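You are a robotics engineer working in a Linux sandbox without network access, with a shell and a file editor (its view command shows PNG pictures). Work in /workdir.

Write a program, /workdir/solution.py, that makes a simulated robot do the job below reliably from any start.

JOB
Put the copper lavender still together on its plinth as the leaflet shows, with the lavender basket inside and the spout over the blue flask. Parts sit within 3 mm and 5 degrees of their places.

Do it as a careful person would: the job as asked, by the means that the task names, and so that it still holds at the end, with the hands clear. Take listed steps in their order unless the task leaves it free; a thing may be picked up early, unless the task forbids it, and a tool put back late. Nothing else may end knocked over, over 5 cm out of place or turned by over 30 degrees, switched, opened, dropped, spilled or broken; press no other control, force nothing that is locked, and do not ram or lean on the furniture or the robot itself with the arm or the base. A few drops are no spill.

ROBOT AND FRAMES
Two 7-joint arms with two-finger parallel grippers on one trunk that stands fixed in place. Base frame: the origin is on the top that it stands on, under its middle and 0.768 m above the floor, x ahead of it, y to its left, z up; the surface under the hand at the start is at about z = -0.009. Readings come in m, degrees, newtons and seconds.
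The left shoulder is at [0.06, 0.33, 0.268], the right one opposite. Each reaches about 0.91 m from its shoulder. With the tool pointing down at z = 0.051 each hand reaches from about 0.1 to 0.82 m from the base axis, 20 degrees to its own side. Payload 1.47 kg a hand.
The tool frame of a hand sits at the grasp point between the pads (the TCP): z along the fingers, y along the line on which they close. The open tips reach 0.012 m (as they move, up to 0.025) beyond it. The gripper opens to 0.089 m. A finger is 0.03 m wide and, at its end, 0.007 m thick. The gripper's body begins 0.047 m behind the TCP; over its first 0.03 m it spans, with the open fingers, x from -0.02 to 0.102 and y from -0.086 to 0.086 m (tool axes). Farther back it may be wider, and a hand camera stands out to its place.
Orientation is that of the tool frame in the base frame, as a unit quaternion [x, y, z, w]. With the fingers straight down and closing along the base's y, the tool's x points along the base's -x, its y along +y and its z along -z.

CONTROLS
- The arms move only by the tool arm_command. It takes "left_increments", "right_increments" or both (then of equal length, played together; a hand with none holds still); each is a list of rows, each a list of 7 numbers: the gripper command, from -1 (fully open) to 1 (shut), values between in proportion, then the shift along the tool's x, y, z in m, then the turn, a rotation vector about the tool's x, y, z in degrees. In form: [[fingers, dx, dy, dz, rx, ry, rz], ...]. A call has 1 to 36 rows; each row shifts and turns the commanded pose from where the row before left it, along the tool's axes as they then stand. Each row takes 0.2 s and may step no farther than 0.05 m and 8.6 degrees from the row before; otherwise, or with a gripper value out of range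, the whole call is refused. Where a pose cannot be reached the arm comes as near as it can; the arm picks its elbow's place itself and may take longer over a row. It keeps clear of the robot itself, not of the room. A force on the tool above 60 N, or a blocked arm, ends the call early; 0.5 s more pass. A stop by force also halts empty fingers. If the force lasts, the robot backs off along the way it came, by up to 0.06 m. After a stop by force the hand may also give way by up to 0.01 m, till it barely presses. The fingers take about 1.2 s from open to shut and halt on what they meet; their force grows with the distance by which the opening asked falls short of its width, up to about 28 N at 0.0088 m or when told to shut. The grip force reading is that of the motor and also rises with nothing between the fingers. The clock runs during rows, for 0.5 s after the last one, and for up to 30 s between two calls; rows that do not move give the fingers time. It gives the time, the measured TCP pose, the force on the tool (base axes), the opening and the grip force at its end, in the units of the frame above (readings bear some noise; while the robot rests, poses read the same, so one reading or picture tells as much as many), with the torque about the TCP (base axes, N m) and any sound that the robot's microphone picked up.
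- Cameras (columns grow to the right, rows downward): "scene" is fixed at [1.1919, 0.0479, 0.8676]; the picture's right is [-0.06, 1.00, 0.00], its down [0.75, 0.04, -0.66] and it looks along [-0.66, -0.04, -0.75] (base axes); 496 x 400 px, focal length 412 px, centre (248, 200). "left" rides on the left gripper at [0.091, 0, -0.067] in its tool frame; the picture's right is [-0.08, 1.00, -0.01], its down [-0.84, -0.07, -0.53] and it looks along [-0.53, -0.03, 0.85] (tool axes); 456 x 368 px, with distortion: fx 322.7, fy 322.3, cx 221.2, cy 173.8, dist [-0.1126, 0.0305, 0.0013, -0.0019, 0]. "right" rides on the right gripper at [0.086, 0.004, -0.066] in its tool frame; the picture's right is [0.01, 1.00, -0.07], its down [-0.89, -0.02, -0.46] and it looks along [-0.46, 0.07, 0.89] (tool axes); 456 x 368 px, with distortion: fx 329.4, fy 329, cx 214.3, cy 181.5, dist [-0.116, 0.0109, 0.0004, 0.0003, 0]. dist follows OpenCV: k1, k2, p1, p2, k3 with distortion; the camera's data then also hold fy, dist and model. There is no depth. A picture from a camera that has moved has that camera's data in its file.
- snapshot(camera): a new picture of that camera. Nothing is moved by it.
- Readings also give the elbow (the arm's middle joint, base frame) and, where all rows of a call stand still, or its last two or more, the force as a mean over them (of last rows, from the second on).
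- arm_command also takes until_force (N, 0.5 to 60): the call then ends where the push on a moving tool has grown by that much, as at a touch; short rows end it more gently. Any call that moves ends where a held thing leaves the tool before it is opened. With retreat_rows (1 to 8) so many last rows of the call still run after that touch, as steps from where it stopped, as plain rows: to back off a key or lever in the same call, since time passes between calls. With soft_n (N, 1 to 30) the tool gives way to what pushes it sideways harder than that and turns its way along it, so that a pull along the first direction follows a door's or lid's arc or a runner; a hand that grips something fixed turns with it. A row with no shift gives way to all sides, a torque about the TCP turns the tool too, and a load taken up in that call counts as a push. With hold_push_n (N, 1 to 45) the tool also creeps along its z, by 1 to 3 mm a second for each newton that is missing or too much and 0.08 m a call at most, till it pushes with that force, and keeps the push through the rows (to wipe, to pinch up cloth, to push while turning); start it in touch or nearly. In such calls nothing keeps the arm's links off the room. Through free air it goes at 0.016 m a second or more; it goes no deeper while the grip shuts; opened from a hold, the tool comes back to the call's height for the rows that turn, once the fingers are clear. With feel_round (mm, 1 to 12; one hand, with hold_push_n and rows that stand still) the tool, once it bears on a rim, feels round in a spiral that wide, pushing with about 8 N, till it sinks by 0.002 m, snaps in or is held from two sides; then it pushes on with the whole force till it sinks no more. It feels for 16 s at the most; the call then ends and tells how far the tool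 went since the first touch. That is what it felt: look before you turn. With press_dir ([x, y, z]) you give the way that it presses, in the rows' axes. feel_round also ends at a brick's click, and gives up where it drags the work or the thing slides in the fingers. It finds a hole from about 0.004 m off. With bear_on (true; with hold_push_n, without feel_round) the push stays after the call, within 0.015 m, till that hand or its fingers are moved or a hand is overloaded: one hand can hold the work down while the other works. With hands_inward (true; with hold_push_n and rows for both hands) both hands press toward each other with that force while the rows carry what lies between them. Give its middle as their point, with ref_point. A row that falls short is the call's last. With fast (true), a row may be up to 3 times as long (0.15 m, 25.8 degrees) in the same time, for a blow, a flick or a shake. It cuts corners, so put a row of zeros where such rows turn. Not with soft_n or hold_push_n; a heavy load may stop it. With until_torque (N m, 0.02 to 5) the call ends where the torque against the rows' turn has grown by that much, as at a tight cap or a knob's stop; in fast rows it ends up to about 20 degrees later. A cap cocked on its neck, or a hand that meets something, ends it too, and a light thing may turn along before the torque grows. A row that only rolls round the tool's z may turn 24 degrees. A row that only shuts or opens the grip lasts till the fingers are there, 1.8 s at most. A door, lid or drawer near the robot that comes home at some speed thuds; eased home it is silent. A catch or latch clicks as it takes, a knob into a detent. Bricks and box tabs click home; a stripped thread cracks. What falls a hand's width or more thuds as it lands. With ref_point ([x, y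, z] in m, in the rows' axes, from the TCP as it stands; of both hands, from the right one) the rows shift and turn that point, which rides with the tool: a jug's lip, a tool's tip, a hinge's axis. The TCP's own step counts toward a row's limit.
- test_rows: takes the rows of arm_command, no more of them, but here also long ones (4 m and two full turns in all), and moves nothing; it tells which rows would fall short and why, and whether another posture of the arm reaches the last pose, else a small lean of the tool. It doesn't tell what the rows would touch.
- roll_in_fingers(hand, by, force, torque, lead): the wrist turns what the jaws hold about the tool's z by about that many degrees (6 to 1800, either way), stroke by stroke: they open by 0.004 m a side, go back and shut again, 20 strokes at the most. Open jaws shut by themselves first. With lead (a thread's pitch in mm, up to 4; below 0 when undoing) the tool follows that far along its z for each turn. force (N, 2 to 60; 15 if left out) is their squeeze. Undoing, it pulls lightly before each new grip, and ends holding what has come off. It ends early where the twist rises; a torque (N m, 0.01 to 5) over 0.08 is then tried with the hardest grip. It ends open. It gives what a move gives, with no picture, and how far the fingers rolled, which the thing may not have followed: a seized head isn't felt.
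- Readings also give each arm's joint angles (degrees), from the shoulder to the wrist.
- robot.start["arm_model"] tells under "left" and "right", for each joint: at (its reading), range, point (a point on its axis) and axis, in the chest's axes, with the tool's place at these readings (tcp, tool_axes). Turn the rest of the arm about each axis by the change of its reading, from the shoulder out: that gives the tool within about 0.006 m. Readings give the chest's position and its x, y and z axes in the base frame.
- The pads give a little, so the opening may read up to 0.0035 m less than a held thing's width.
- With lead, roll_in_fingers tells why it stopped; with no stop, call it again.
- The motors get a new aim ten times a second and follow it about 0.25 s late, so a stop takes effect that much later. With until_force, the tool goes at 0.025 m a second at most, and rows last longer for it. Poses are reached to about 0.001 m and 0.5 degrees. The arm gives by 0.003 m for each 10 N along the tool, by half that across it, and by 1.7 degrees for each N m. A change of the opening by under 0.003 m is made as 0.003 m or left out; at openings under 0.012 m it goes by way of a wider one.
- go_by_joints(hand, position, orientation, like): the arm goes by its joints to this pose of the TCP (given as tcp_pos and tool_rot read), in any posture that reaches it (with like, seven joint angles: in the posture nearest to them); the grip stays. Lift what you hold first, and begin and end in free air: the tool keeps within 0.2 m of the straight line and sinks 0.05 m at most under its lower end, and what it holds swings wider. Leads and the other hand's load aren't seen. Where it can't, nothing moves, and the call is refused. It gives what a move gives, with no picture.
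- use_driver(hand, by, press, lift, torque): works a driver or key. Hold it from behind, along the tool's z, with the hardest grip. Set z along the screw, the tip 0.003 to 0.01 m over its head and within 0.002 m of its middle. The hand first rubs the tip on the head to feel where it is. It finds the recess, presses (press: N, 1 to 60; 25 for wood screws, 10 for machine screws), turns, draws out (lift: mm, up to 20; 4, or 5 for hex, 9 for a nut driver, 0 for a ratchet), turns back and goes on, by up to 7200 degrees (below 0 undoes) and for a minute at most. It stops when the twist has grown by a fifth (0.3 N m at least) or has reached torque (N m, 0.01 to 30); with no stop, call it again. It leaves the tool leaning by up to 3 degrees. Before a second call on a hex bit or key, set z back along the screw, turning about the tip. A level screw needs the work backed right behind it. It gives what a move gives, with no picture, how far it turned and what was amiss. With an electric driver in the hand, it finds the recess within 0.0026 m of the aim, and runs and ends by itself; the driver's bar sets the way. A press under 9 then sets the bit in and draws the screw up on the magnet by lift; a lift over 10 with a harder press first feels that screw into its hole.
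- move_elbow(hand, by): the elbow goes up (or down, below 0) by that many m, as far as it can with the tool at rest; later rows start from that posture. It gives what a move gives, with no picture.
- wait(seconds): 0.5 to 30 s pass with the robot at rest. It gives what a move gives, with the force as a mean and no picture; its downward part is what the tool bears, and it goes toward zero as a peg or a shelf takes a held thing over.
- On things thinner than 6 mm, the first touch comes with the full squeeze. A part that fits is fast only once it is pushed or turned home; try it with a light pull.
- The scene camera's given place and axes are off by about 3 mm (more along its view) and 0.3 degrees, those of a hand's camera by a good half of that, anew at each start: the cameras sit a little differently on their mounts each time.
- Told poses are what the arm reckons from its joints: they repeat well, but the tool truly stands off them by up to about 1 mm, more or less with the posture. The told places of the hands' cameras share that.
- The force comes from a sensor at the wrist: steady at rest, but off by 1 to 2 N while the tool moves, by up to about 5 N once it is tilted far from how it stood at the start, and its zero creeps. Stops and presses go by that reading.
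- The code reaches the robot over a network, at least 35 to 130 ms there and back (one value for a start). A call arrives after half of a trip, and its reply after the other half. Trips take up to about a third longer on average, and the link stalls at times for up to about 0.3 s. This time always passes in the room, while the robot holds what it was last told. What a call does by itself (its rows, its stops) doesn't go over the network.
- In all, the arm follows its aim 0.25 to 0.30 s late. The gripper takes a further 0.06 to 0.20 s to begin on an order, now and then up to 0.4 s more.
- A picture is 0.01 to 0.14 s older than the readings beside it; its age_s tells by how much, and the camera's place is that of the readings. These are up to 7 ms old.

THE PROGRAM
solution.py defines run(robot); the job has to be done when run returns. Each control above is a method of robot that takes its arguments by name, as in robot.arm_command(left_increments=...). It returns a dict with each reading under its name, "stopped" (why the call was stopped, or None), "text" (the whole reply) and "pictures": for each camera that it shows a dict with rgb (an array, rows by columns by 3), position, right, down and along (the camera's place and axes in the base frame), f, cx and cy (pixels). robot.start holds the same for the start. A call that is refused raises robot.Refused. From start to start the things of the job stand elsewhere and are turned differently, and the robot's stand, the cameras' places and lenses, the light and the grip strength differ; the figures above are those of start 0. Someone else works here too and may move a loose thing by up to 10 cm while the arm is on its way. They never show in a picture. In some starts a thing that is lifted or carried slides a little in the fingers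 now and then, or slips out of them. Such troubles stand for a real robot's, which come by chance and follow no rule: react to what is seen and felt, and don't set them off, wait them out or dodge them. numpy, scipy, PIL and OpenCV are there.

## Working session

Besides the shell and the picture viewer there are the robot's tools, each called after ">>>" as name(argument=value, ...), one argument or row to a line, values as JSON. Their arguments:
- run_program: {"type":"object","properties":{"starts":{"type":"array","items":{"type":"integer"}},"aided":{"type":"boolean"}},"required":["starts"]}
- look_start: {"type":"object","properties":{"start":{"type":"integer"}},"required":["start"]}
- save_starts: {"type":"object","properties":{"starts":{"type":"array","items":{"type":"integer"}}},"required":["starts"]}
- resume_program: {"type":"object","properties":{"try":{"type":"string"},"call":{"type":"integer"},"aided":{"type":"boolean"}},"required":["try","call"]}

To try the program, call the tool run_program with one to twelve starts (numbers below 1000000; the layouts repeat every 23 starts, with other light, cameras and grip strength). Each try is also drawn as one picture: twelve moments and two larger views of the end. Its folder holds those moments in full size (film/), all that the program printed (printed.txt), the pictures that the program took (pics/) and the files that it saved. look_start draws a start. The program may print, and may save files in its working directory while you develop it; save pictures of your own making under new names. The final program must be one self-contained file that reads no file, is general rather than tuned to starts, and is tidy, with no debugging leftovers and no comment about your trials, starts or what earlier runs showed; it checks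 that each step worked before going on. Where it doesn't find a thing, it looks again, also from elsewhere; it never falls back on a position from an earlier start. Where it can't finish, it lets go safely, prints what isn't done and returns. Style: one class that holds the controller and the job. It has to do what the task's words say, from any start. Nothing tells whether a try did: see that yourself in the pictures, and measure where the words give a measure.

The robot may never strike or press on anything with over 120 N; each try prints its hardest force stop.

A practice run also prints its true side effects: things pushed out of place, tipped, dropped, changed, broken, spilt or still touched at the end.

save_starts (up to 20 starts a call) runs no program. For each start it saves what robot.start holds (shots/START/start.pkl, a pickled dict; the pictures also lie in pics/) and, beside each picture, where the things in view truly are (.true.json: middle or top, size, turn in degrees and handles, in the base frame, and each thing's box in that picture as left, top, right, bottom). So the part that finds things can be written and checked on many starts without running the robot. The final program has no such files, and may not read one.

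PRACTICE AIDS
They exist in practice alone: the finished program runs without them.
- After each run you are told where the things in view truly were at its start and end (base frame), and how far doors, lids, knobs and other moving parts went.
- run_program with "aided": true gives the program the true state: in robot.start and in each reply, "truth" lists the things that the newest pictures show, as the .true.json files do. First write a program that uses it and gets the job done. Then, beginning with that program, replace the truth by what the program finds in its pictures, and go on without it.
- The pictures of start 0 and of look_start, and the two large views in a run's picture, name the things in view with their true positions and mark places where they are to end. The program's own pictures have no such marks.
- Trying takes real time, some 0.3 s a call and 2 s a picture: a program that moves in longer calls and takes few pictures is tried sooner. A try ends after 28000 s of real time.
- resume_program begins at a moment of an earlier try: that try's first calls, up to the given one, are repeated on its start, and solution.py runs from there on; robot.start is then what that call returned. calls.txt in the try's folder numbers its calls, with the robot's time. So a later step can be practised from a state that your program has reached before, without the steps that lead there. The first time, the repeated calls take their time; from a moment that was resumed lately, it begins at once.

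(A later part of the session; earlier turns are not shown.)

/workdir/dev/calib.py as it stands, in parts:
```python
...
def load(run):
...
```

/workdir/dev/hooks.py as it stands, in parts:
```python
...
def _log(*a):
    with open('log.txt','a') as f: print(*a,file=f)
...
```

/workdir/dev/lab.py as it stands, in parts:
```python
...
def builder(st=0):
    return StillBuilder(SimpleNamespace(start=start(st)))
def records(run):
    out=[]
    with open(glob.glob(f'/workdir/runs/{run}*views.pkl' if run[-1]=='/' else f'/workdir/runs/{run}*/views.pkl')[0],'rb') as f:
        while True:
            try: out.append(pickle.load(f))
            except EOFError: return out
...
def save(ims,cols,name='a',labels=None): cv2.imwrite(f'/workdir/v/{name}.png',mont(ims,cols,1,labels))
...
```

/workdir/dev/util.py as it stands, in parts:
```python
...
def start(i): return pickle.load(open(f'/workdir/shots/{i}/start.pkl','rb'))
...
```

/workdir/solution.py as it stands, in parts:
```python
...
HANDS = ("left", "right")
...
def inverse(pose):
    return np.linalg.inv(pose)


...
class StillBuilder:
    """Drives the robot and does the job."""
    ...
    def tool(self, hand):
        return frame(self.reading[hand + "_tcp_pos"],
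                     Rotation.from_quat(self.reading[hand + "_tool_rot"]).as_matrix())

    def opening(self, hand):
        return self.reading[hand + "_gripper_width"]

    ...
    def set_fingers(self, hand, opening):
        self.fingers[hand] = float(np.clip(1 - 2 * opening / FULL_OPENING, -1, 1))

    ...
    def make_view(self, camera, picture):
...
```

```bash
cd /workdir && cat dev/lab.py dev/build.py; cat runs/010_start12/log.txt
```

```text
"""offline lab: loads the program's source and logged views"""
from util import *
import glob,time
np.set_printoptions(precision=2,suppress=True,linewidth=170)
exec(''.join(open(f).read() for f in sorted(glob.glob('/workdir/src/*.py'))))
NAMES={'spirit burner':'burner','iron fire ring':'fire ring','copper boiler':'boiler','copper column':'column','lavender basket':'basket','onion dome':'dome','blue essence flask':'flask','cooling pot':'cooling pot','cooling coil':'coil','swan neck pipe':'pipe','still plinth':'station','leaflet':'leaflet'}
def tpose(t):
    n=NAMES[t['name']]; P=frame(t['centre'])@turn('z',t['yaw'])
    if n=='leaflet': return P@frame([0,-t['size'][1]/2,-t['size'][2]/2])@turn('x',-LEAFLET_LEAN)
    return P@frame([-(t['size'][0]-t['size'][1])/2 if n=='cooling pot' else 0,0,-t['size'][2]/2])
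def builder(st=0):
    return StillBuilder(SimpleNamespace(start=start(st)))
def records(run):
    out=[]
    with open(glob.glob(f'/workdir/runs/{run}*views.pkl' if run[-1]=='/' else f'/workdir/runs/{run}*/views.pkl')[0],'rb') as f:
        while True:
            try: out.append(pickle.load(f))
            except EOFError: return out
def view_of(b,r):
    p=dict(r['pic'],rgb=cv2.imdecode(r['pic']['rgb'],1)); b.reading=r['reading']
    v=b.make_view(r['camera'],p); v.rgb=p['rgb']; v.rec=r; return v
def tscale(T):
    return np.array(scales({t['name']:t for t in T.values()}))
def overlay(b,view,names,poses,size=380,crop=True,dots=True):
    P=[];W=[]
    for n in names:
        pts,tg=b.seen_outline(view,n,poses)[:2]
        if len(pts)<3: continue
        pl,px,nr=b.drawn(view,n,poses[n],pts,tg); P.append(px); W.append(nearest_edges(view,px,nr,0.8)[1])
    if not P: P=[np.array([[0,0],view.size])]; W=[np.zeros(2)]
    P=np.vstack(P); W=np.concatenate(W)
    lo,hi=(P.min(0)-8,P.max(0)+8) if crop is True else (np.zeros(2),view.size*1.) if crop is False else crop
    c=(lo+hi)/2; k=size/(hi-lo).max(); s=-1 if view.camera!='scene' else 1
    M=np.array([[s*k,0,size/2-s*k*c[0]],[0,s*k,size/2-s*k*c[1]]])
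    im=cv2.warpAffine((255*(view.rgb[:,:,::-1]/255.)**0.75).astype(np.uint8),M,(size,size),flags=cv2.INTER_CUBIC)
    for p,w in zip(P@M[:,:2].T+M[:,2],W if dots else []): cv2.circle(im,tuple(np.int32(p*16)),14,(0,255,0) if w>0.4 else (255,0,255),-1,cv2.LINE_AA,4)
    return im
def around(view,pt,r):
    c=project(view,pt); h=r*view.focal[0]/np.linalg.norm(pt-view.pose[:3,3]); return (c-h,c+h)
def save(ims,cols,name='a',labels=None): cv2.imwrite(f'/workdir/v/{name}.png',mont(ims,cols,1,labels))
def err(b,n,P,T):
    if n not in T: return np.zeros(5)
    t=T[n]
    if n=='leaflet': c=b.middle(n,P)
    else: c=moved(P@b.size_of(n),[22.27 if n=='cooling pot' else 0,0,t['size'][2]/2/MM/b.scale[1]])
    return np.r_[(c-t['centre'])*1000,tilt_of(P)-t['tilt'],(yaw_of(P)-t['yaw']+180)%360-180 if n not in PARTS or n in KEYED else 0]
def calibrated():
    for s,st in zip((1,3,6,7,9,10),pickle.load(open('/workdir/dev/calib.pkl','rb'))):
        R=records('009_start%d/'%s); b=builder(s); b.scale=st[1]; b.start=s
        for h in HANDS: b.mount_fix[h]=frame(st[2][h][:3])@turn_about(np.zeros(3),st[2][h][3:])
        V=[view_of(b,r) for r in R[2:]]; T={**R[-1]['truth'],**R[2]['truth']}
        b.poses={n:tpose(t) for n,t in T.items()}; b.learn_colours([v for v in V if v.rec['tag'] in('scene','mid')])
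        yield b,V,T
import sys,glob
s=''.join(open(f).read() for f in sorted(glob.glob('/workdir/src/*.py')))
for a in sys.argv[1:]: s+=open(f'/workdir/dev/{a}.py').read()
compile(s,'solution.py','exec'); open('/workdir/solution.py','w').write(s); print(len(s.splitlines()),'lines')
[110s v15 cpu68.0] survey: err [ 0.3 -0.4  0.9] tilt 0.0/0 dyaw 0.2 scale [99.5 96.3] missing []
[122s v17 cpu0.6] inspect:burner err [ 0.5 -0.8  1.7] tilt 0.0/0 at [651 188   7] tilt 0.0 q 0.75/1
[122s v17 cpu2.4] choose_grasp:burner goals 24 cost 5.5 left lean 0 w 47.2 grip [-0.   0.  31.5]
[151s v19 cpu0.1] see_held:burner err [-0.4  0.5  0.6] tilt 0.6/0 grip [-0.9 -0.  32.4] [15.  -0.6  0.2] w 47.2 q [62. 57.]
   MISHAP ['', 'work:', 'put:burner'] the burner slipped out of the fingers
[165s v21 cpu1.9] seek:burner err [ 0.4 -0.   1.2] tilt 0.5/0 at [634 192   6] tilt 0.5 q 0.63/17
[176s v23 cpu0.7] inspect:burner err [ 0.3 -0.6  1.7] tilt 0.0/0 at [634 192   7] tilt 0.0 q 0.66/1
[176s v23 cpu2.4] choose_grasp:burner goals 24 cost 4.5 left lean 0 w 47.2 grip [-0.   0.  31.5]
[196s v25 cpu0.1] see_held:burner err [-0.3  0.2  0. ] tilt 0.5/0 grip [ 0.4 -0.1 31.8] [30.  -0.3  0.3] w 47.6 q [58. 59.]
[208s v26 cpu0.3] see_held:burner err [-0.5  0.4  1.1] tilt 0.3/1 grip [ 0.6 -0.3 31.3] [30.  -0.6  0.3] w 47.6 q [47. 47. 47. 47. 16.  9.]
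[216s v26 cpu0.0] lower:left 7.6
[229s v28 cpu0.6] inspect:burner err [-1.  -0.4  1.6] tilt 0.6/0 off [-0.1 -0.1  1.6] tilt 0.6 yaw 2.5 misfit 0.56 q 0.59/1
[246s v30 cpu0.7] inspect:fire ring err [ 0.1 -0.7  0.8] tilt 0.0/0 at [ 418 -263    6] tilt 0.0 q 0.63/1
[246s v30 cpu2.3] choose_grasp:fire ring goals 24 cost 1.0 right lean 0 w 5.9 grip [ 0.  43.1 49.2]
[256s v31 cpu0.0] lower:right 1.5
[263s v32 cpu0.1] see_held:fire ring err [ 0.9 -0.2  0.9] tilt 0.1/0 grip [ 0.  43.3 49.7] [15.   0.1 -0.1] w 5.6 q [71. 77.]
[267s v33 cpu0.1] see_held:fire ring err [ 0.1 -0.6  0.6] tilt 0.3/0 grip [ 0.  42.9 49.5] [15.   0.  -0.2] w 5.6 q [72.]
[277s v33 cpu0.0] lower:right 7.5
[287s v35 cpu0.6] inspect:fire ring err [-0.3 -0.4  0.5] tilt 0.1/0 off [0.8 0.1 1.1] tilt 0.2 yaw 14.6 misfit 0.42 q 0.59/1
[299s v37 cpu0.7] inspect:boiler err [ 0.1 -0.5  0.8] tilt 0.0/0 at [398 308   6] tilt 0.0 q 0.76/1
[299s v37 cpu0.7] choose_grasp:boiler goals 24 cost 0.5 left lean 0 w 55.5 grip [-0.   0.  81.1]
[324s v39 cpu0.1] see_held:boiler err [-0.1 -0.4  0.5] tilt 0.4/0 grip [-0.4  0.3 81.5] [-30.   -0.2   0.4] w 55.6 q [49. 56.]
[337s v40 cpu0.2] see_held:boiler err [ 0.6 -0.4  1. ] tilt 0.4/0 grip [-0.3  0.1 82.2] [-30.   -0.5   0.3] w 55.3 q [53.]
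[345s v40 cpu0.0] lower:left 5.1
[356s v42 cpu0.7] inspect:boiler err [-0.  -0.5  1.2] tilt 0.2/0 off [ 0.5  0.8 -0.8] tilt 0.2 yaw -128.8 misfit 0.44 q 0.53/1
[373s v44 cpu0.7] inspect:column err [-0.1 -1.   0.8] tilt 0.0/0 at [ 692 -295    6] tilt 0.0 q 0.66/1
[373s v44 cpu0.6] choose_grasp:column goals 24 cost 0.1 right lean 0 w 55.5 grip [-0. -0. 52.]
[390s v46 cpu0.1] see_held:column err [0.8 0.7 1.8] tilt 0.2/0 grip [ 0.5 -0.  52.5] [-105.     0.1   -0.3] w 54.0 q [59. 67.]
[395s v47 cpu0.1] see_held:column err [1.1 0.5 1.5] tilt 0.2/0 grip [ 0.8 -0.2 52.5] [-105.     0.2   -0.3] w 54.0 q [58.]
[403s v47 cpu0.0] lower:right 5.7
[412s v49 cpu0.5] inspect:column err [-0.3 -0.4  1.1] tilt 0.3/0 off [ 0.8  0.1 -0.6] tilt 0.3 yaw -35.0 misfit 0.30 q 0.62/1
[431s v51 cpu0.6] inspect:basket err [ 0.1 -0.8  1.1] tilt 0.0/0 at [678 347   6] tilt 0.0 q 0.58/1
[431s v51 cpu2.1] choose_grasp:basket goals 24 cost 5.1 left lean 10 w 13.2 grip [-18.2  -0.   77.5]
[453s v53 cpu0.1] see_held:basket err [-0.1 -0.5  2.3] tilt 0.6/0 grip [-18.3  -0.6  77.1] [-45.  -10.2  -0.5] w 13.3 q [50. 52.]
[464s v54 cpu0.1] see_held:basket err [ 0.7 -0.2  2.1] tilt 0.5/0 grip [-17.8  -0.4  77.1] [-45.  -10.6  -0.6] w 13.3 q [56.]
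[476s v54 cpu0.0] lower:left 8.1
[486s v56 cpu0.5] inspect:basket err [-0.6 -1.4  0.8] tilt 3.4/0 off [-3.1  0.8  1.5] tilt 3.4 yaw 170.1 misfit 0.67 q 0.46/1
[502s v58 cpu0.6] inspect:dome err [-1.1 -0.6  1. ] tilt 0.0/0 at [ 663 -396    7] tilt 0.0 q 0.73/1
[502s v58 cpu0.7] choose_grasp:dome goals 24 cost 0.0 right lean 0 w 21.4 grip [ 0.  -0.  84.4]
[512s v59 cpu0.0] lower:right 1.5
[519s v60 cpu0.1] see_held:dome err [-0.  -0.2  1.9] tilt 0.2/0 grip [ 0.   0.2 85. ] [150.   -0.1  -0.2] w 21.6 q [71. 72.]
[525s v61 cpu0.1] see_held:dome err [ 0.7 -0.2  1.1] tilt 0.8/0 grip [ 0.2  0.9 85.5] [150.    0.5   0.4] w 21.6 q [53.]
[534s v61 cpu0.0] lower:right 5.3
[544s v63 cpu0.5] inspect:dome err [ 0.4 -0.8  1.2] tilt 0.0/0 off [ 0.2 -0.6 -0.7] tilt 0.0 yaw -137.7 misfit 0.30 q 0.53/1
[552s v65 cpu0.6] inspect:flask err [ 0.1 -0.1  1.1] tilt 0.0/0 at [ 689 -205    7] tilt 0.0 q 0.66/1
[552s v65 cpu1.7] choose_grasp:flask goals 24 cost 1.7 right lean 0 w 37.3 grip [-0.   0.  35.4]
[569s v67 cpu0.1] see_held:flask err [ 0.4 -0.1  0.7] tilt 0.6/0 grip [ 0.2  1.  36.1] [15.  -0.4  0.7] w 36.4 q [67. 67.]
[578s v68 cpu0.1] see_held:flask err [0.3 0.  0.6] tilt 0.1/0 grip [ 0.2  0.7 36.5] [15.  -0.3  0.6] w 36.4 q [67.]
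[586s v68 cpu0.0] lower:right 7.2
[596s v70 cpu0.5] inspect:flask err [0.1 0.  1.8] tilt 0.4/0 off [ 0.1 -0.6  1.5] tilt 0.4 yaw -69.4 misfit 0.53 q 0.72/1
[611s v73 cpu1.2] inspect:cooling pot err [ 0.4 -0.6  1.7] tilt 0.0/0 dyaw -0.0 at [ 501 -433    7] tilt 0.0 q 0.71/1
[611s v73 cpu0.3] choose_grasp:cooling pot goals 1 cost 0.0 right lean 0 w 72.2 grip [ 0.  -0.  55.9]
[626s v75 cpu0.6] see_held:cooling pot err [ 2.3 -1.1 23.4] tilt 0.3/0 dyaw -0.0 grip [ 0.  -0.  55.9] [-180.    0.   -0.] w 72.4 q [68. 15. 16. 17. 12. 22. 18.]
   MISHAP ['', 'work:', 'put:cooling pot'] the cooling pot slipped out of the fingers
[653s v80 cpu2.0] inspect:column err [ 0.8 -0.2  6.9] tilt 0.6/0 off [ 1.1 -1.   5.2] tilt 0.6 yaw 1.3 misfit 1.79 q 0.64/22
[653s v80 cpu3.8] check_still: ['burner', 'fire ring', 'boiler', 'basket', 'dome', 'flask'] [49. 68.] q 0.68/2
[662s v82 cpu0.5] inspect:column err [-1.2 -0.5  5.4] tilt 3.0/0 off [ 0.5 -0.6  3.8] tilt 2.9 yaw -94.2 misfit 1.30 q 0.46/1
[670s v84 cpu2.4] seek:cooling pot err [ 0.8 -1.   0.8] tilt 15.1/15 dyaw -0.4 at [ 500 -469    4] tilt 15.1 q 0.64/18
[670s v84 cpu1.8] choose_grasp:dome goals 60 cost 0.0 right lean 0 w 21.4 grip [ 0.   0.  84.4]
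[689s v86 cpu0.1] see_held:dome err [ 0.3 -0.1  1.1] tilt 0.6/0 grip [ 0.1  1.  83.7] [105.    0.2   0.5] w 21.6 q [49. 55.]
[694s v87 cpu0.1] see_held:dome err [ 0.3 -0.6  1.4] tilt 0.2/0 grip [ 0.2  0.3 83.2] [105.   -0.1   0. ] w 21.6 q [73.]
[702s v87 cpu0.0] lower:right 6.0
[712s v89 cpu0.5] inspect:column err [ 0.1 -0.3  1. ] tilt 0.3/0 off [ 0.9 -0.3 -0.7] tilt 0.3 yaw -16.2 misfit 0.37 q 0.64/1
[720s v91 cpu0.6] inspect:dome err [-0.8 -0.3  1. ] tilt 0.0/0 at [ 658 -204    7] tilt 0.0 q 0.74/1
[720s v91 cpu0.7] choose_grasp:dome goals 24 cost 0.0 right lean 0 w 21.4 grip [-0.   0.  84.4]
[735s v93 cpu0.1] see_held:dome err [ 0.9 -0.1  1.4] tilt 0.0/0 grip [ 0.5  0.3 83.4] [30.   0.1 -0.1] w 21.6 q [63. 72.]
[740s v94 cpu0.1] see_held:dome err [ 0.9 -1.   1.2] tilt 0.6/0 grip [ 1.1  1.  83.9] [30.   0.6  0.3] w 21.6 q [52.]
[750s v94 cpu0.0] lower:right 5.2
[759s v96 cpu0.5] inspect:dome err [-0.  -0.2  1.1] tilt 0.0/0 off [-0.2 -1.2 -0.8] tilt 0.0 yaw 169.5 misfit 0.47 q 0.55/1
[771s v99 cpu1.1] inspect:cooling pot err [ 1.3 -1.   1.7] tilt 14.4/15 dyaw 0.5 at [ 500 -470    5] tilt 14.4 q 0.69/1
[771s v99 cpu0.4] choose_grasp:cooling pot goals 1 cost 0.1 right lean 0 w 72.2 grip [ 0.  -0.  55.9]
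[788s v101 cpu0.2] see_held:cooling pot err [ 1.5 -1.2  0.9] tilt 14.6/15 dyaw 0.4 grip [-0.2  0.3 56.3] [150.7  -0.1  -0.3] w 72.8 q [65. 61.]
[796s v102 cpu0.2] see_held:cooling pot err [0.3 1.5 1. ] tilt 0.3/1 dyaw 0.6 grip [-0.5 -0.1 55.6] [150.2  -0.4  -0.5] w 72.8 q [59.]
[804s v102 cpu0.0] lower:right 7.3
[818s v105 cpu1.3] inspect:cooling pot err [-0.   0.8  1.1] tilt 0.2/0 dyaw -0.2 off [ 0.1 -0.1  0.8] tilt 0.2 yaw -0.4 misfit 0.27 q 0.67/1
[833s v108 cpu1.7] inspect:coil err [-0.1 -0.4  1.2] tilt 0.0/0 dyaw 0.3 at [463 214   6] tilt 0.0 q 0.55/1
[833s v108 cpu0.7] choose_grasp:coil goals 1 cost 0.2 right lean 0 w 21.5 grip [  0.   -0.  119.9]
[854s v110 cpu0.2] see_held:coil err [-0.3  0.3  1.3] tilt 0.4/0 dyaw 0.0 grip [ -0.2  -0.2 119.1] [148.7  -0.4  -0.2] w 20.8 q [57. 56.]
[862s v111 cpu0.6] see_held:coil err [-0.2  0.   1.2] tilt 0.2/0 dyaw 2.2 grip [  0.2  -0.2 118.7] [150.   -0.5  -0.2] w 20.8 q [44. 37. 26. 27. 12. 11.]
[875s v111 cpu0.0] lower:right 8.1
[890s v114 cpu1.2] inspect:coil err [ 0.1 -0.8  0.3] tilt 0.7/0 dyaw 1.3 off [-0.8 -2.   1.1] tilt 0.7 yaw -0.9 misfit 0.63 q 0.42/1
[908s v117 cpu0.9] inspect:pipe err [-0.3 -1.1  1.4] tilt 0.4/0 dyaw 0.2 at [643   2  10] tilt 0.4 q 0.56/1
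[908s v117 cpu0.1] choose_grasp:pipe goals 1 cost 0.1 right lean 0 w 10.6 grip [ 0.  -0.  97.7]
[924s v120 cpu0.2] see_held:pipe err [-1.3 -1.5  1.1] tilt 2.3/0 dyaw -0.8 grip [-1.1 -1.1 97.6] [179.3  -1.4  -0.9] w 10.0 q [66. 69.]
[928s v122 cpu0.4] see_held:pipe err [-0.3 -0.8  0.4] tilt 1.4/3 dyaw -0.3 grip [ 0.4 -0.3 97.5] [179.5  -0.2  -0.3] w 10.0 q [43. 36. 42. 35. 37. 24.]
[937s v122 cpu0.0] lower:right 6.0
[953s v125 cpu0.8] inspect:pipe err [-0.1  0.   0.4] tilt 0.8/0 dyaw -0.6 off [ 0.1 -1.1 -0.1] tilt 0.8 yaw 0.2 misfit 0.58 q 0.52/1
   MISHAP ['', 'work:', 'check_still:', 'inspect:fire ring'] no place was found to look from
   MISHAP ['', 'work:', 'check_still:', 'inspect:fire ring'] no place was found to look from
   MISHAP ['', 'work:', 'check_still:', 'inspect:fire ring'] no place was found to look from
[1033s v140 cpu5.2] inspect:coil err [-0.1  0.2  0.3] tilt 0.5/0 dyaw 0.5 off [ 0.8 -2.7  1. ] tilt 0.5 yaw -1.8 misfit 0.85 q 0.63/30
[1033s v140 cpu8.5] check_still: ['burner', 'fire ring', 'boiler', 'basket', 'flask', 'column', 'dome', 'cooling pot', 'coil', 'pipe'] [59.] q 0.59/1
[1046s v140 cpu138.1] work: placed 10
```

```bash
cd /workdir && cut -c1-170 runs/010_start0/log.txt | awk '!seen[$0]++' | head -90; echo; cut -c1-170 runs/010_start1/log.txt | head -8; echo; cut -c1-170 runs/010_start15/log.txt | tail -32
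```

```text
[107s v15 cpu65.7] survey: err [0.1 0.2 1. ] tilt 0.1/0 dyaw -0.2 scale [101.8 101.9] missing []
[118s v17 cpu0.6] inspect:burner err [-0.4 -0.   1.5] tilt 0.0/0 at [706 -16   5] tilt 0.0 q 0.66/1
[118s v17 cpu2.2] choose_grasp:burner goals 24 cost 4.2 right lean 5 w 48.3 grip [-9.3  0.  32.7]
[138s v19 cpu0.1] see_held:burner err [-0.4 -0.   0.5] tilt 0.7/0 grip [-10.4   0.1  34. ] [90.  -5.7  0.1] w 49.0 q [64. 64.]
[144s v20 cpu0.1] see_held:burner err [-0.1 -0.6  0.8] tilt 0.1/1 grip [-10.6  -0.1  33.9] [90.  -5.7 -0.1] w 49.0 q [60.]
[151s v20 cpu0.0] lower:right 7.1
[161s v22 cpu0.6] inspect:burner err [ 0.8 -0.3  1.7] tilt 0.6/0 off [ 0.8 -0.7  2.4] tilt 0.7 yaw 123.8 misfit 0.90 q 0.64/1
[161s v22 cpu2.6] choose_grasp:burner goals 24 cost 2.6 right lean 0 w 48.3 grip [-0.   0.  32.1]
[178s v24 cpu0.1] see_held:burner err [-0.3 -0.1  0.7] tilt 0.8/0 grip [-0.7  0.  34.5] [-15.   -0.1   0.7] w 48.2 q [66. 58.]
[180s v25 cpu0.1] see_held:burner err [0.4 0.  1. ] tilt 0.4/1 grip [-0.7  0.4 34.3] [-15.   -0.2   0.6] w 48.2 q [59.]
[188s v25 cpu0.0] lower:right 7.0
[197s v27 cpu0.6] inspect:burner err [ 0.4 -0.4  0.7] tilt 1.6/0 off [ 0.4 -1.1  1.5] tilt 1.6 yaw -105.6 misfit 0.56 q 0.61/1
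[206s v29 cpu0.6] inspect:fire ring err [ 0.5  0.6 -0.4] tilt 12.5/13 at [201 -60   1] tilt 12.5 q 0.74/1
[206s v29 cpu2.6] choose_grasp:fire ring goals 24 cost 0.7 left lean 0 w 6.0 grip [  0.  -44.1  51.4]
[232s v31 cpu0.1] see_held:fire ring err [ 0.2 -0.6  0. ] tilt 12.3/12 grip [ -0.2 -43.7  50.6] [-165.    -0.     0.1] w 6.1 q [66. 80.]
[236s v32 cpu0.1] see_held:fire ring err [ 0.   0.1 -0.7] tilt 1.5/0 grip [ -0.7 -43.9  51.7] [-165.    -1.2   -0.2] w 6.1 q [60.]
[246s v32 cpu0.0] lower:left 6.1
[256s v34 cpu0.5] inspect:fire ring err [0.  0.3 0.4] tilt 0.2/0 off [-0.5  0.2  1.1] tilt 0.1 yaw 7.8 misfit 0.42 q 0.61/1
[265s v36 cpu0.7] inspect:boiler err [ 0.7 -0.4  1.2] tilt 0.0/0 at [719 330   4] tilt 0.0 q 0.69/1
[265s v36 cpu0.4] choose_grasp:boiler goals 24 cost 0.0 left lean 0 w 56.8 grip [-0.  -0.  84.8]
[282s v38 cpu0.2] see_held:boiler err [1.  0.5 0.2] tilt 0.3/0 grip [-0.5  0.1 86.1] [-75.   -0.4  -0.2] w 56.9 q [53. 61.]
[288s v39 cpu0.2] see_held:boiler err [ 1.  -0.5  1. ] tilt 0.2/0 grip [-0.3 -0.2 85.7] [-75.   -0.3  -0.2] w 56.9 q [60.]
[297s v39 cpu0.0] lower:left 5.7
[306s v41 cpu0.6] inspect:boiler err [0.1 0.6 0.3] tilt 0.1/0 off [-0.3  0.4 -0.7] tilt 0.1 yaw 34.2 misfit 0.26 q 0.66/1
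[317s v43 cpu0.7] inspect:column err [-0.4  0.3  0.9] tilt 0.0/0 at [ 380 -340    4] tilt 0.0 q 0.66/1
[317s v43 cpu0.7] choose_grasp:column goals 24 cost 0.4 right lean 5 w 56.8 grip [ 4.1  0.  54.2]
[335s v44 cpu0.0] lower:right 1.7
[342s v45 cpu0.1] see_held:column err [0.2 0.5 1.2] tilt 0.4/0 grip [ 4.   0.1 54.5] [-165.    5.    0.] w 56.2 q [60. 64.]
[347s v46 cpu0.1] see_held:column err [-0.5 -0.1  2.1] tilt 1.3/0 grip [ 2.2 -0.1 53.5] [-165.     3.3   -0. ] w 56.2 q [56.]
[355s v46 cpu0.0] lower:right 7.2
[365s v48 cpu0.5] inspect:column err [0.5 0.4 0.8] tilt 1.2/0 off [ 1.4  0.6 -0.3] tilt 1.1 yaw 7.1 misfit 0.33 q 0.52/1
[375s v50 cpu0.6] inspect:basket err [-0.   0.4  0.8] tilt 0.0/0 at [611 275   4] tilt 0.0 q 0.61/1
[375s v50 cpu1.5] choose_grasp:basket goals 24 cost 2.2 left lean 0 w 13.5 grip [ 0.  -0.  80.6]
[401s v52 cpu0.1] see_held:basket err [2.  0.7 1.7] tilt 1.6/0 grip [ 0.4  0.  79.5] [150.   -1.5  -0.4] w 13.7 q [53. 63.]
[408s v53 cpu0.1] see_held:basket err [-0.5  0.2  0.8] tilt 0.8/2 grip [-0.1 -0.3 79.8] [150.   -0.8  -0.8] w 13.7 q [64.]
[419s v53 cpu0.0] lower:left 8.4
[428s v55 cpu0.5] inspect:basket err [ 0.1  0.1 -0.3] tilt 0.7/0 off [ 0.7 -0.5  1.1] tilt 0.8 yaw -122.9 misfit 0.49 q 0.54/1
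[437s v57 cpu0.7] inspect:dome err [-0.1  0.2  0.2] tilt 0.0/0 at [ 335 -127    4] tilt 0.0 q 0.73/1
[437s v57 cpu0.7] choose_grasp:dome goals 24 cost 0.0 left lean 0 w 21.9 grip [-0.  -0.  88.3]
[454s v59 cpu0.1] see_held:dome err [-0.   0.1  1.2] tilt 1.0/1 grip [-1.5 -0.3 87.5] [-45.   -0.8  -0.6] w 21.6 q [65. 68.]
[459s v60 cpu0.1] see_held:dome err [ 0.1 -0.8  0.6] tilt 0.3/0 grip [-1.2 -0.2 87.7] [-45.   -0.4  -0.3] w 21.6 q [60.]
[468s v60 cpu0.0] lower:left 6.0
[477s v62 cpu0.5] inspect:dome err [ 0.1 -0.5  0.1] tilt 0.1/0 off [-0.1  0.2 -0.5] tilt 0.0 yaw -52.0 misfit 0.16 q 0.56/1
[485s v64 cpu0.5] inspect:flask err [0.4 0.1 1. ] tilt 19.9/20 at [ 624 -129    0] tilt 19.9 q 0.62/1
[485s v64 cpu1.6] choose_grasp:flask goals 24 cost 2.0 right lean 0 w 38.2 grip [-0.  -0.  36.5]
[509s v66 cpu0.1] see_held:flask err [ 0.2 -0.2  1.6] tilt 19.6/20 grip [-0.2  0.2 36.9] [-135.    -0.6   -0.2] w 37.1 q [63. 57.]
[514s v67 cpu0.1] see_held:flask err [0.3 0.4 0.8] tilt 0.2/1 grip [-0.4 -0.3 37. ] [-135.    -0.3   -0.3] w 37.1 q [60.]
[522s v67 cpu0.0] lower:right 7.4
[532s v69 cpu0.5] inspect:flask err [ 0.2 -0.2  1.1] tilt 0.3/0 off [ 0.1 -0.5  1.8] tilt 0.3 yaw 27.3 misfit 0.64 q 0.69/1
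[550s v72 cpu1.4] inspect:cooling pot err [1.5 0.1 0.7] tilt 0.0/0 dyaw -0.1 at [ 249 -271    4] tilt 0.0 q 0.69/1
[550s v72 cpu0.4] choose_grasp:cooling pot goals 1 cost 0.0 left lean 0 w 73.8 grip [ 0.  -0.  58.4]
[578s v74 cpu0.2] see_held:cooling pot err [ 0.1 -0.8  1.5] tilt 0.3/0 dyaw -0.8 grip [ 0.2  0.4 58.3] [-150.7    0.2   -0. ] w 74.5 q [68. 60.]
[585s v75 cpu0.6] see_held:cooling pot err [  2.9   3.  -15. ] tilt 0.2/0 dyaw 3.8 grip [ 0.2  0.4 58.3] [-150.7    0.2   -0. ] w 72.4 q [19. 15. 14. 23. 12.  8.]
[606s v78 cpu1.1] inspect:cooling pot err [ 0.2 -0.8  0.5] tilt 0.1/0 dyaw -0.1 off [-0.1  0.8  0.9] tilt 0.2 yaw -3.9 misfit 0.78 q 0.61/1
[622s v81 cpu1.2] inspect:coil err [ 0.9 -1.   1.6] tilt 0.0/0 dyaw 2.0 at [681 223   4] tilt 0.0 q 0.54/1
[622s v81 cpu0.6] choose_grasp:coil goals 1 cost 0.2 left lean 0 w 22.0 grip [  0.  -0. 126.]
[643s v83 cpu0.1] see_held:coil err [-0.8  0.5  0. ] tilt 0.5/0 dyaw 0.3 grip [  0.5  -0.1 126.7] [163.4  -0.   -0.2] w 22.0 q [51. 55.]
[651s v84 cpu0.6] see_held:coil err [ 1.2  0.3 -0. ] tilt 0.5/0 dyaw -4.7 grip [  1.4   0.4 126.7] [158.9   0.3  -0.1] w 22.0 q [49. 35. 30. 24. 11. 16.]
[664s v84 cpu0.0] lower:left 7.0
[678s v87 cpu4.3] inspect:coil err [ 0.6 -0.6  0.4] tilt 0.5/0 dyaw 10.3 off [1.2 0.  1.3] tilt 0.5 yaw 14.5 misfit 2.91 q 0.38/20
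[678s v87 cpu0.6] choose_grasp:coil goals 1 cost 0.0 left lean 0 w 22.0 grip [ -0.  -0. 126.]
[699s v89 cpu0.6] see_held:coil err [-0.1 -0.  -0.2] tilt 0.9/0 dyaw 11.6 grip [  0.1  -0.6 125.7] [-88.7  -0.2  -0.6] w 21.6 q [32. 39. 31. 19. 23. 14. 14.]
[702s v90 cpu0.6] see_held:coil err [ 1.8 -0.2  1. ] tilt 1.2/1 dyaw 12.2 grip [  2.1  -2.3 124.3] [-88.    0.3  -1.4] w 21.6 q [40. 32. 23. 22. 15. 11.]
[714s v90 cpu0.0] lower:left 8.9
[737s v92 cpu1.0] see_held:coil err [ 1.6 -1.2  1.6] tilt 0.5/1 dyaw 13.5 grip [  2.7  -1.4 124.1] [-88.3   0.6  -0.8] w 21.6 q [38. 30. 24. 20. 11. 12.]
[750s v92 cpu0.0] lower:left 8.3
[765s v95 cpu1.4] inspect:coil err [ 0.1 -2.2  0.8] tilt 0.8/0 dyaw 1.8 off [-2.2  0.6  1.7] tilt 0.8 yaw -13.0 misfit 2.61 q 0.44/1
[765s v95 cpu0.6] choose_grasp:coil goals 1 cost 0.0 right lean 0 w 22.0 grip [  0.  -0. 126.]
[791s v97 cpu0.6] see_held:coil err [1.2 0.8 0.6] tilt 0.5/1 dyaw 2.7 grip [  0.8  -0.8 126. ] [-178.4    0.1   -0.6] w 21.2 q [35. 45. 38. 23. 21. 12. 18.]
[793s v98 cpu0.7] see_held:coil err [0.5 0.4 1.5] tilt 0.1/0 dyaw 3.9 grip [  0.3  -1.  126. ] [-177.3   -0.    -0.5] w 21.2 q [47. 33. 29. 21. 14. 12.]
[806s v98 cpu0.0] lower:right 8.1
[822s v101 cpu4.6] inspect:coil err [ 0.2 -2.3 -0.2] tilt 0.8/0 dyaw -1.1 off [-1.4 -1.9  0.7] tilt 0.8 yaw -4.9 misfit 0.99 q 0.40/21
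[841s v104 cpu0.8] inspect:pipe err [ 0.1 -0.4  1.1] tilt 0.6/0 dyaw 0.1 at [606 -40   8] tilt 0.6 q 0.54/1
[841s v104 cpu0.1] choose_grasp:pipe goals 1 cost 0.0 right lean 0 w 10.8 grip [  0.   -0.  102.5]
   MISHAP ['', 'work:', 'pick:pipe'] the pipe is no longer where it was
[860s v108 cpu0.9] inspect:pipe err [-0.  -0.3  1. ] tilt 0.5/0 dyaw -0.0 at [606 -40   8] tilt 0.5 q 0.61/2
[860s v108 cpu0.1] choose_grasp:pipe goals 1 cost 0.0 right lean 0 w 10.8 grip [  0.   -0.  102.5]
[879s v112 cpu0.9] inspect:pipe err [ 0.  -0.4  1.1] tilt 0.5/0 dyaw 0.0 at [606 -40   8] tilt 0.5 q 0.59/2
[879s v112 cpu0.1] choose_grasp:pipe goals 1 cost 0.0 right lean 0 w 10.8 grip [  0.   -0.  102.5]
[898s v116 cpu0.9] inspect:pipe err [ 0.1 -0.4  1.1] tilt 0.6/0 dyaw 0.0 at [606 -40   8] tilt 0.6 q 0.59/2
[898s v116 cpu0.1] choose_grasp:pipe goals 1 cost 0.0 right lean 0 w 10.8 grip [  0.   -0.  102.5]
[918s v120 cpu0.9] inspect:pipe err [ 0.1 -0.4  1. ] tilt 0.5/0 dyaw -0.0 at [606 -40   8] tilt 0.5 q 0.58/2
[918s v120 cpu0.1] choose_grasp:pipe goals 1 cost 0.0 right lean 0 w 10.8 grip [  0.   -0.  102.5]
[938s v124 cpu0.9] inspect:pipe err [-0.  -0.5  1. ] tilt 0.5/0 dyaw -0.0 at [606 -40   8] tilt 0.5 q 0.61/2
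[938s v124 cpu0.1] choose_grasp:pipe goals 1 cost 0.0 right lean 0 w 10.8 grip [  0.   -0.  102.5]
[957s v128 cpu1.0] inspect:pipe err [ 0.  -0.4  1.1] tilt 0.4/0 dyaw -0.0 at [606 -40   8] tilt 0.4 q 0.59/2
[957s v128 cpu0.1] choose_grasp:pipe goals 1 cost 0.0 right lean 0 w 10.8 grip [  0.   -0.  102.5]
[979s v132 cpu0.9] inspect:pipe err [-0.  -0.3  1.1] tilt 0.3/0 dyaw -0.0 at [606 -40   8] tilt 0.3 q 0.59/2
[979s v132 cpu0.1] choose_grasp:pipe goals 1 cost 0.0 right lean 0 w 10.8 grip [  0.   -0.  102.5]
[999s v136 cpu0.9] inspect:pipe err [ 0.  -0.3  1.1] tilt 0.4/0 dyaw -0.0 at [606 -40   8] tilt 0.4 q 0.58/2

[118s v15 cpu67.4] survey: err [0.2 0.7 0.4] tilt 0.1/0 dyaw 0.3 scale [103.  97.] missing ['burner']
[156s v22 cpu53.7] seek:burner err [-1059.3  -282.3    -2. ] tilt 89.9/0 at [-339 -163   19] tilt 89.9 q 0.86/190
   MISHAP ['', 'work:', 'inspect:burner'] no clear way was found for the left hand
   MISHAP ['', 'work:', 'inspect:burner'] no clear way was found for the left hand
   MISHAP ['', 'work:', 'inspect:burner'] no clear way was found for the left hand
   MISHAP ['', 'work:', 'inspect:burner'] no clear way was found for the left hand
   MISHAP ['', 'work:', 'inspect:burner'] no clear way was found for the left hand
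   MISHAP ['', 'work:', 'inspect:burner'] no clear way was found for the left hand

[212s v27 cpu0.0] lower:left 7.5
[222s v29 cpu0.5] inspect:fire ring err [ 0.2  0.3 -0.9] tilt 0.2/0 off [ 0.  -0.6  1. ] tilt 0.2 yaw 80.3 misfit 0.41 q 0.58/1
[231s v31 cpu0.7] inspect:boiler err [-0.3  0.6 -0.2] tilt 0.0/0 at [623 331   9] tilt 0.0 q 0.69/1
[231s v31 cpu0.4] choose_grasp:boiler goals 24 cost 0.0 left lean 0 w 57.0 grip [-0.   0.  84.2]
[246s v33 cpu0.1] see_held:boiler err [-0.4  0.6 -0.2] tilt 0.4/0 grip [ 0.2 -0.5 85.2] [-30.   -0.3  -0.4] w 57.5 q [56. 56.]
[252s v34 cpu0.1] see_held:boiler err [0.8 0.2 0. ] tilt 0.8/1 grip [ 0.5 -1.2 88.8] [-30.    0.3  -0.9] w 56.4 q [57.]
[262s v34 cpu0.0] lower:left 5.9
[272s v36 cpu0.6] inspect:boiler err [ 1.3  0.9 -0.1] tilt 0.1/0 off [ 0.6 -0.4 -0.5] tilt 0.1 yaw 58.5 misfit 0.28 q 0.70/1
[282s v38 cpu0.7] inspect:column err [1.4 1.  0.1] tilt 0.0/0 at [ 289 -409    9] tilt 0.0 q 0.70/1
[282s v38 cpu0.5] choose_grasp:column goals 24 cost 1.3 left lean 20 w 57.0 grip [-15.9  -0.   51.1]
[300s v40 cpu0.3] see_held:column err [ 0.3 -0.   0.1] tilt 0.2/0 grip [-15.5   0.2  51.5] [-75.  -20.    0.1] w 56.8 q [61. 50. 42. 31. 33. 35.  7.]
   MISHAP ['', 'work:', 'put:column'] the column slipped out of the fingers
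[325s v45 cpu2.3] inspect:fire ring err [-149.8   29.3  -15. ] tilt 117.4/0 at [218 -15  51] tilt 117.4 q 0.45/22
[325s v45 cpu3.4] check_still: ['burner', 'boiler'] [65.] q 0.65/1
[334s v47 cpu2.5] inspect:fire ring  LOST q 0.27/20
[376s v56 cpu44.6] seek:fire ring err [-380.5   59.5  -34.6] tilt 2.6/0 at [ 6  0 -6] tilt 2.6 q 0.84/174
[422s v58 cpu2.2] inspect:fire ring  LOST q 0.18/18
[451s v65 cpu44.0] seek:fire ring  LOST q 0.84/155
[510s v72 cpu41.6] seek:fire ring err [-381.1   59.9  -34.8] tilt 2.5/0 at [ 5  0 -6] tilt 2.5 q 0.84/149
[556s v74 cpu2.0] inspect:fire ring  LOST q 0.16/18
   MISHAP ['', 'work:'] the fire ring was not found
   MISHAP ['', 'work:', 'seek:fire ring'] no clear way was found for the right hand
   MISHAP ['', 'work:', 'seek:fire ring'] no clear way was found for the right hand
   MISHAP ['', 'work:', 'seek:fire ring'] no clear way was found for the right hand
   MISHAP ['', 'work:', 'seek:fire ring'] no clear way was found for the right hand
   MISHAP ['', 'work:', 'seek:fire ring'] no clear way was found for the right hand
   MISHAP ['', 'work:', 'seek:fire ring'] no clear way was found for the right hand
   MISHAP ['', 'work:', 'seek:fire ring'] no clear way was found for the right hand
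   MISHAP ['', 'work:', 'seek:fire ring'] no clear way was found for the right hand
   MISHAP ['', 'work:', 'seek:fire ring'] no clear way was found for the right hand
   MISHAP ['', 'work:'] too many tries were needed for the fire ring
[627s v83 cpu222.0] work: placed 2
```

View /workdir/runs/010_start0/film.png

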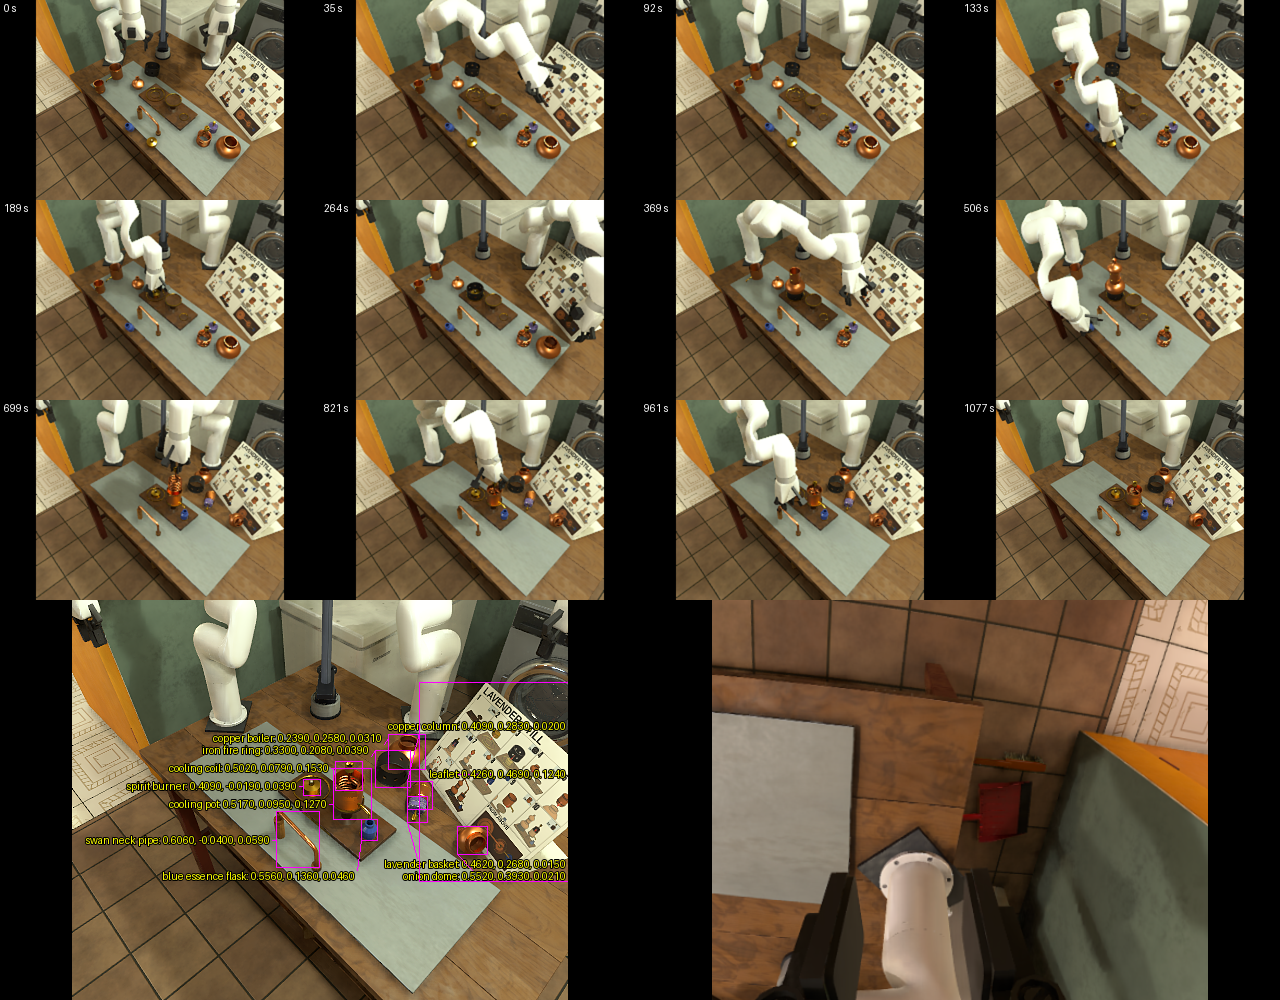

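```bash
cd /workdir && ls runs/010_start0 runs/010_start0/film; awk '{print}' runs/010_start0/calls.txt | grep -n -E "\b5[5-9][0-9]\.[0-9]" | cut -c1-260 | head -40; grep -c go_by_joints runs/010_start*/calls.txt
```

```text
runs/010_start0:
calls.txt
film
film.png
log.txt
pics
printed.txt
solution.py
views.pkl

runs/010_start0/film:
00_0s.png
01_35s.png
02_92s.png
03_133s.png
04_189s.png
05_264s.png
06_369s.png
07_506s.png
08_699s.png
09_821s.png
10_961s.png
11_1077s.png
355:355 554.2 s arm_command
356:356 555.6 s go_by_joints
357:357 561.3 s arm_command
358:358 565.0 s go_by_joints
359:359 566.8 s arm_command
360:360 566.9 s snapshot
361:361 570.6 s arm_command
362:362 571.3 s arm_command
363:363 572.1 s arm_command
364:364 572.9 s arm_command
365:365 573.7 s arm_command
366:366 575.3 s arm_command
367:367 576.7 s arm_command
368:368 577.6 s arm_command
369:369 577.7 s snapshot
370:370 580.0 s arm_command
371:371 582.2 s arm_command
372:372 583.9 s go_by_joints
373:373 584.9 s arm_command
374:374 584.9 s snapshot
375:375 586.6 s arm_command
376:376 587.4 s arm_command
377:377 588.2 s arm_command
378:378 589.0 s arm_command
379:379 589.9 s arm_command
380:380 591.9 s arm_command
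381:381 593.3 s arm_command
382:382 594.9 s arm_command
383:383 596.3 s arm_command
384:384 597.2 s arm_command
385:385 597.3 s snapshot
runs/010_start0/calls.txt:25
runs/010_start1/calls.txt:11
runs/010_start12/calls.txt:20
runs/010_start15/calls.txt:16
```

```bash
cd /workdir/dev && cat > t.py <<'E'
from lab import *
R=records('010_start0/'); b=builder(0)
for k in range(69,78):
    r=R[k]; print(k,r['tag'],r['camera'],round(r['reading']['time'],1),'L',np.array(r['reading']['left_tcp_pos']),np.array(r['reading']['left_joint angles']),'R',np.array(r['reading']['right_tcp_pos']),{n:r['truth'][n]['centre'] for n in('dome','boiler')})
ims=[cv2.imdecode(R[k]['pic']['rgb'],1)[::-1,::-1,::-1] for k in range(71,77)]
save(ims,3)
E
python3 t.py
```

```text
69 inspect:flask right 531.9 L [0.32 0.52 0.42] [-35.4 -27.   -0.4 110.8  -0.3  96.2  -1. ] R [0.58 0.12 0.15] {'dome': [0.408, -0.021, 0.226], 'boiler': [0.408, -0.022, 0.105]}
70 inspect:cooling pot right 538.0 L [0.32 0.52 0.42] [-35.4 -27.   -0.4 110.8  -0.3  96.2  -1. ] R [ 0.26 -0.23  0.19] {'dome': [0.408, -0.021, 0.226], 'boiler': [0.408, -0.022, 0.105]}
71 inspect:cooling pot right 543.4 L [0.32 0.52 0.42] [-35.4 -27.   -0.4 110.8  -0.3  96.2  -1. ] R [ 0.31 -0.34  0.17] {'dome': [0.408, -0.021, 0.226], 'boiler': [0.408, -0.022, 0.105]}
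72 inspect:cooling pot right 549.5 L [0.32 0.52 0.42] [-35.4 -27.   -0.4 110.8  -0.3  96.2  -1. ] R [ 0.27 -0.2   0.18] {'dome': [0.408, -0.021, 0.226], 'boiler': [0.408, -0.022, 0.105]}
73 pick:cooling pot left 566.8 L [ 0.25 -0.27  0.13] [73.  36.2 -0.7 82.   0.6 61.8 -2. ] R [ 0.32 -0.52  0.42] {'dome': [0.408, -0.021, 0.226], 'boiler': [0.408, -0.022, 0.105]}
74 see_held:cooling pot left 577.6 L [ 0.25 -0.27  0.09] [72.5 39.7  0.  83.1  0.  57.8 -1.5] R [ 0.32 -0.52  0.42] {'dome': [0.408, -0.021, 0.226], 'boiler': [0.408, -0.022, 0.105]}
75 see_held:cooling pot left 584.9 L [0.5  0.08 0.17] [ 29.5  10.8   0.1 113.6   0.   55.7  47.1] R [ 0.32 -0.52  0.42] {'dome': [0.552, 0.393, 0.021], 'boiler': [0.239, 0.258, 0.031]}
76 inspect:cooling pot left 597.2 L [0.51 0.08 0.22] [ 30.6   7.1   0.3 110.4  -4.4  59.4  53.1] R [ 0.32 -0.52  0.42] {'dome': [0.552, 0.393, 0.021], 'boiler': [0.239, 0.258, 0.031]}
77 inspect:cooling pot left 601.3 L [0.51 0.05 0.22] [ 26.4  20.5   9.   91.1  -7.6  78.1 -22.8] R [ 0.32 -0.52  0.42] {'dome': [0.552, 0.393, 0.021], 'boiler': [0.239, 0.258, 0.031]}
```

View /workdir/v/a.png

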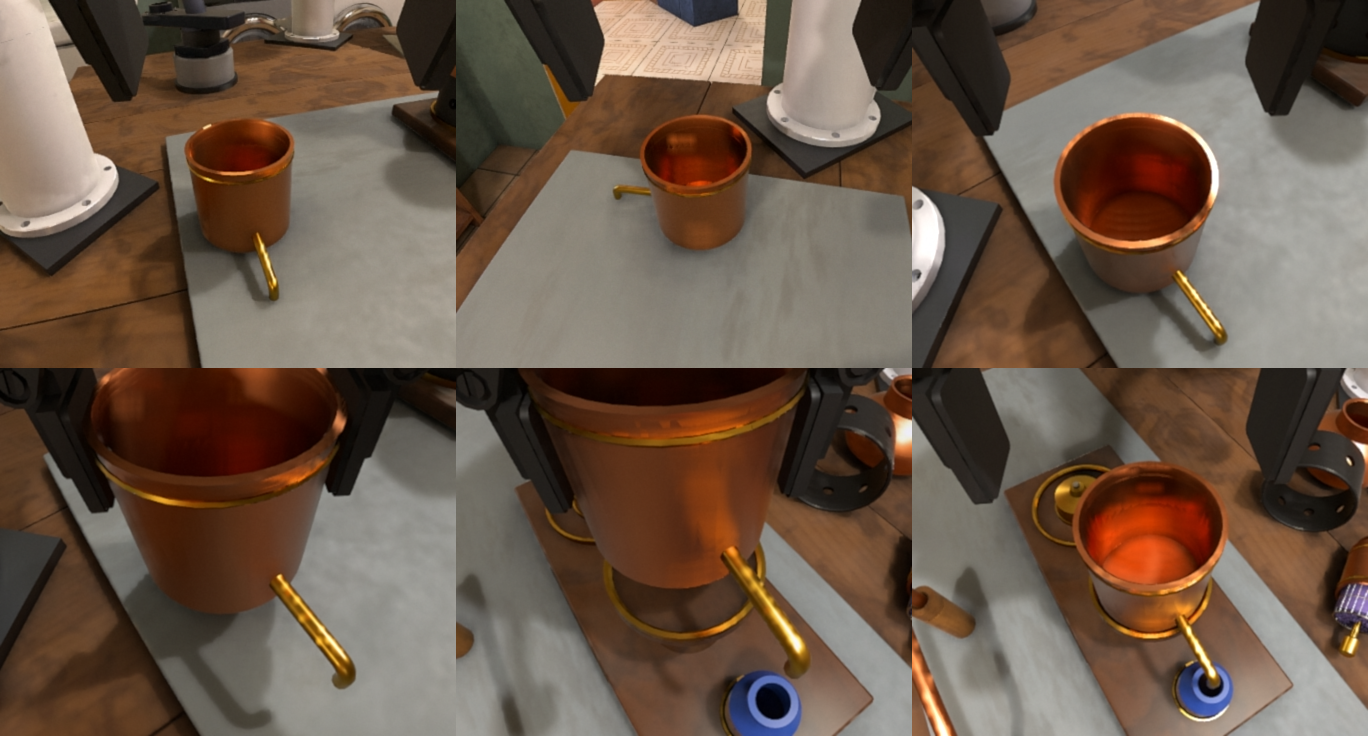

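```bash
cd /workdir && cat >> dev/hooks.py <<'E'
class _Robot:
    def __init__(s,r): s._r=r; s._n=0
    def __getattr__(s,k):
        f=getattr(s._r,k)
        if k in('start','Refused'): return f
        def g(**a):
            s._n+=1
            try: r=f(**a)
            except s._r.Refused as e:
                open('replies.txt','a').write(f"{s._n} {k} REFUSED {e}\n"); _log('   REFUSED',s._n,k,_TAG[2:],str(e)[:150]); raise
            if k!='snapshot':
                n=[len(v) for q,v in a.items() if q.endswith('increments')]
                open('replies.txt','a').write(f"{s._n} {k} {n} {_TAG[2:]} {[q for q in a]} stopped={r['stopped']} {r['text']!r}\n")
            return r
        return g
_init=StillBuilder.__init__
StillBuilder.__init__=lambda s,r:_init(s,_Robot(r))
E
cat > dev/build.py <<'E'
"""build.py [hooks] [RUN:VIEW code]: the last form starts from the logged state of a view and runs code with b"""
import sys,glob,pickle
s=''.join(open(f).read() for f in sorted(glob.glob('/workdir/src/*.py')))
args=sys.argv[1:]
while args:
    a=args.pop(0)
    if ':' not in a: s+=open(f'/workdir/dev/{a}.py').read(); continue
    run,k=a.split(':'); f=open(f'/workdir/runs/{run}/views.pkl','rb')
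    R=[pickle.load(f) for _ in range(int(k)+1)]; r=R[-1]
    st={q:r[q] for q in('poses','scale','fix','held','placed')}
    st['mounts']=[(x['camera'],{q:v for q,v in x['pic'].items() if q!='rgb'},x['reading']) for x in R[:2]]
    st['more']=r.get('more',{})
    st['model']=pickle.load(open('/workdir/shots/0/start.pkl','rb'))['arm_model']
    calls=[l.split()[0] for l in open(f'/workdir/runs/{run}/calls.txt') if 'snapshot' in l]
    print('resume at call',calls[int(k)],r['tag'])
    s+=f'''
def run(robot):
    st=_pk.loads({pickle.dumps(st)!r})
    robot.start.setdefault('arm_model',st['model'])
    b=StillBuilder(robot); b.poses,b.scale,b.mount_fix,b.placed=st['poses'],st['scale'],st['fix'],st['placed']
    b.held=st['held'] and SimpleNamespace(**st['held'])
    for h,p,r in st['mounts']:
        b.reading=r; b.mounts[h]=inverse(b.tool(h))@b.make_view(h,dict(p,rgb=np.zeros((9,9,3)))).told
    b.reading=robot.start
    for h in HANDS: b.set_fingers(h,0 if b.held and b.held.hand==h else b.opening(h))
    vars(b).update(st['more']); b.survey=lambda:None
    {args.pop(0)}
'''
compile(s,'solution.py','exec'); open('/workdir/solution.py','w').write(s); print(len(s.splitlines()),'lines')
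E
python3 dev/build.py hooks 010_start0:74 "b.travel('left', lifted(b.aim_for('cooling pot'), 0.006 + HOVER) @ inverse(b.held.grip))"
```

```text
resume at call 369 see_held:cooling pot
1751 lines
```

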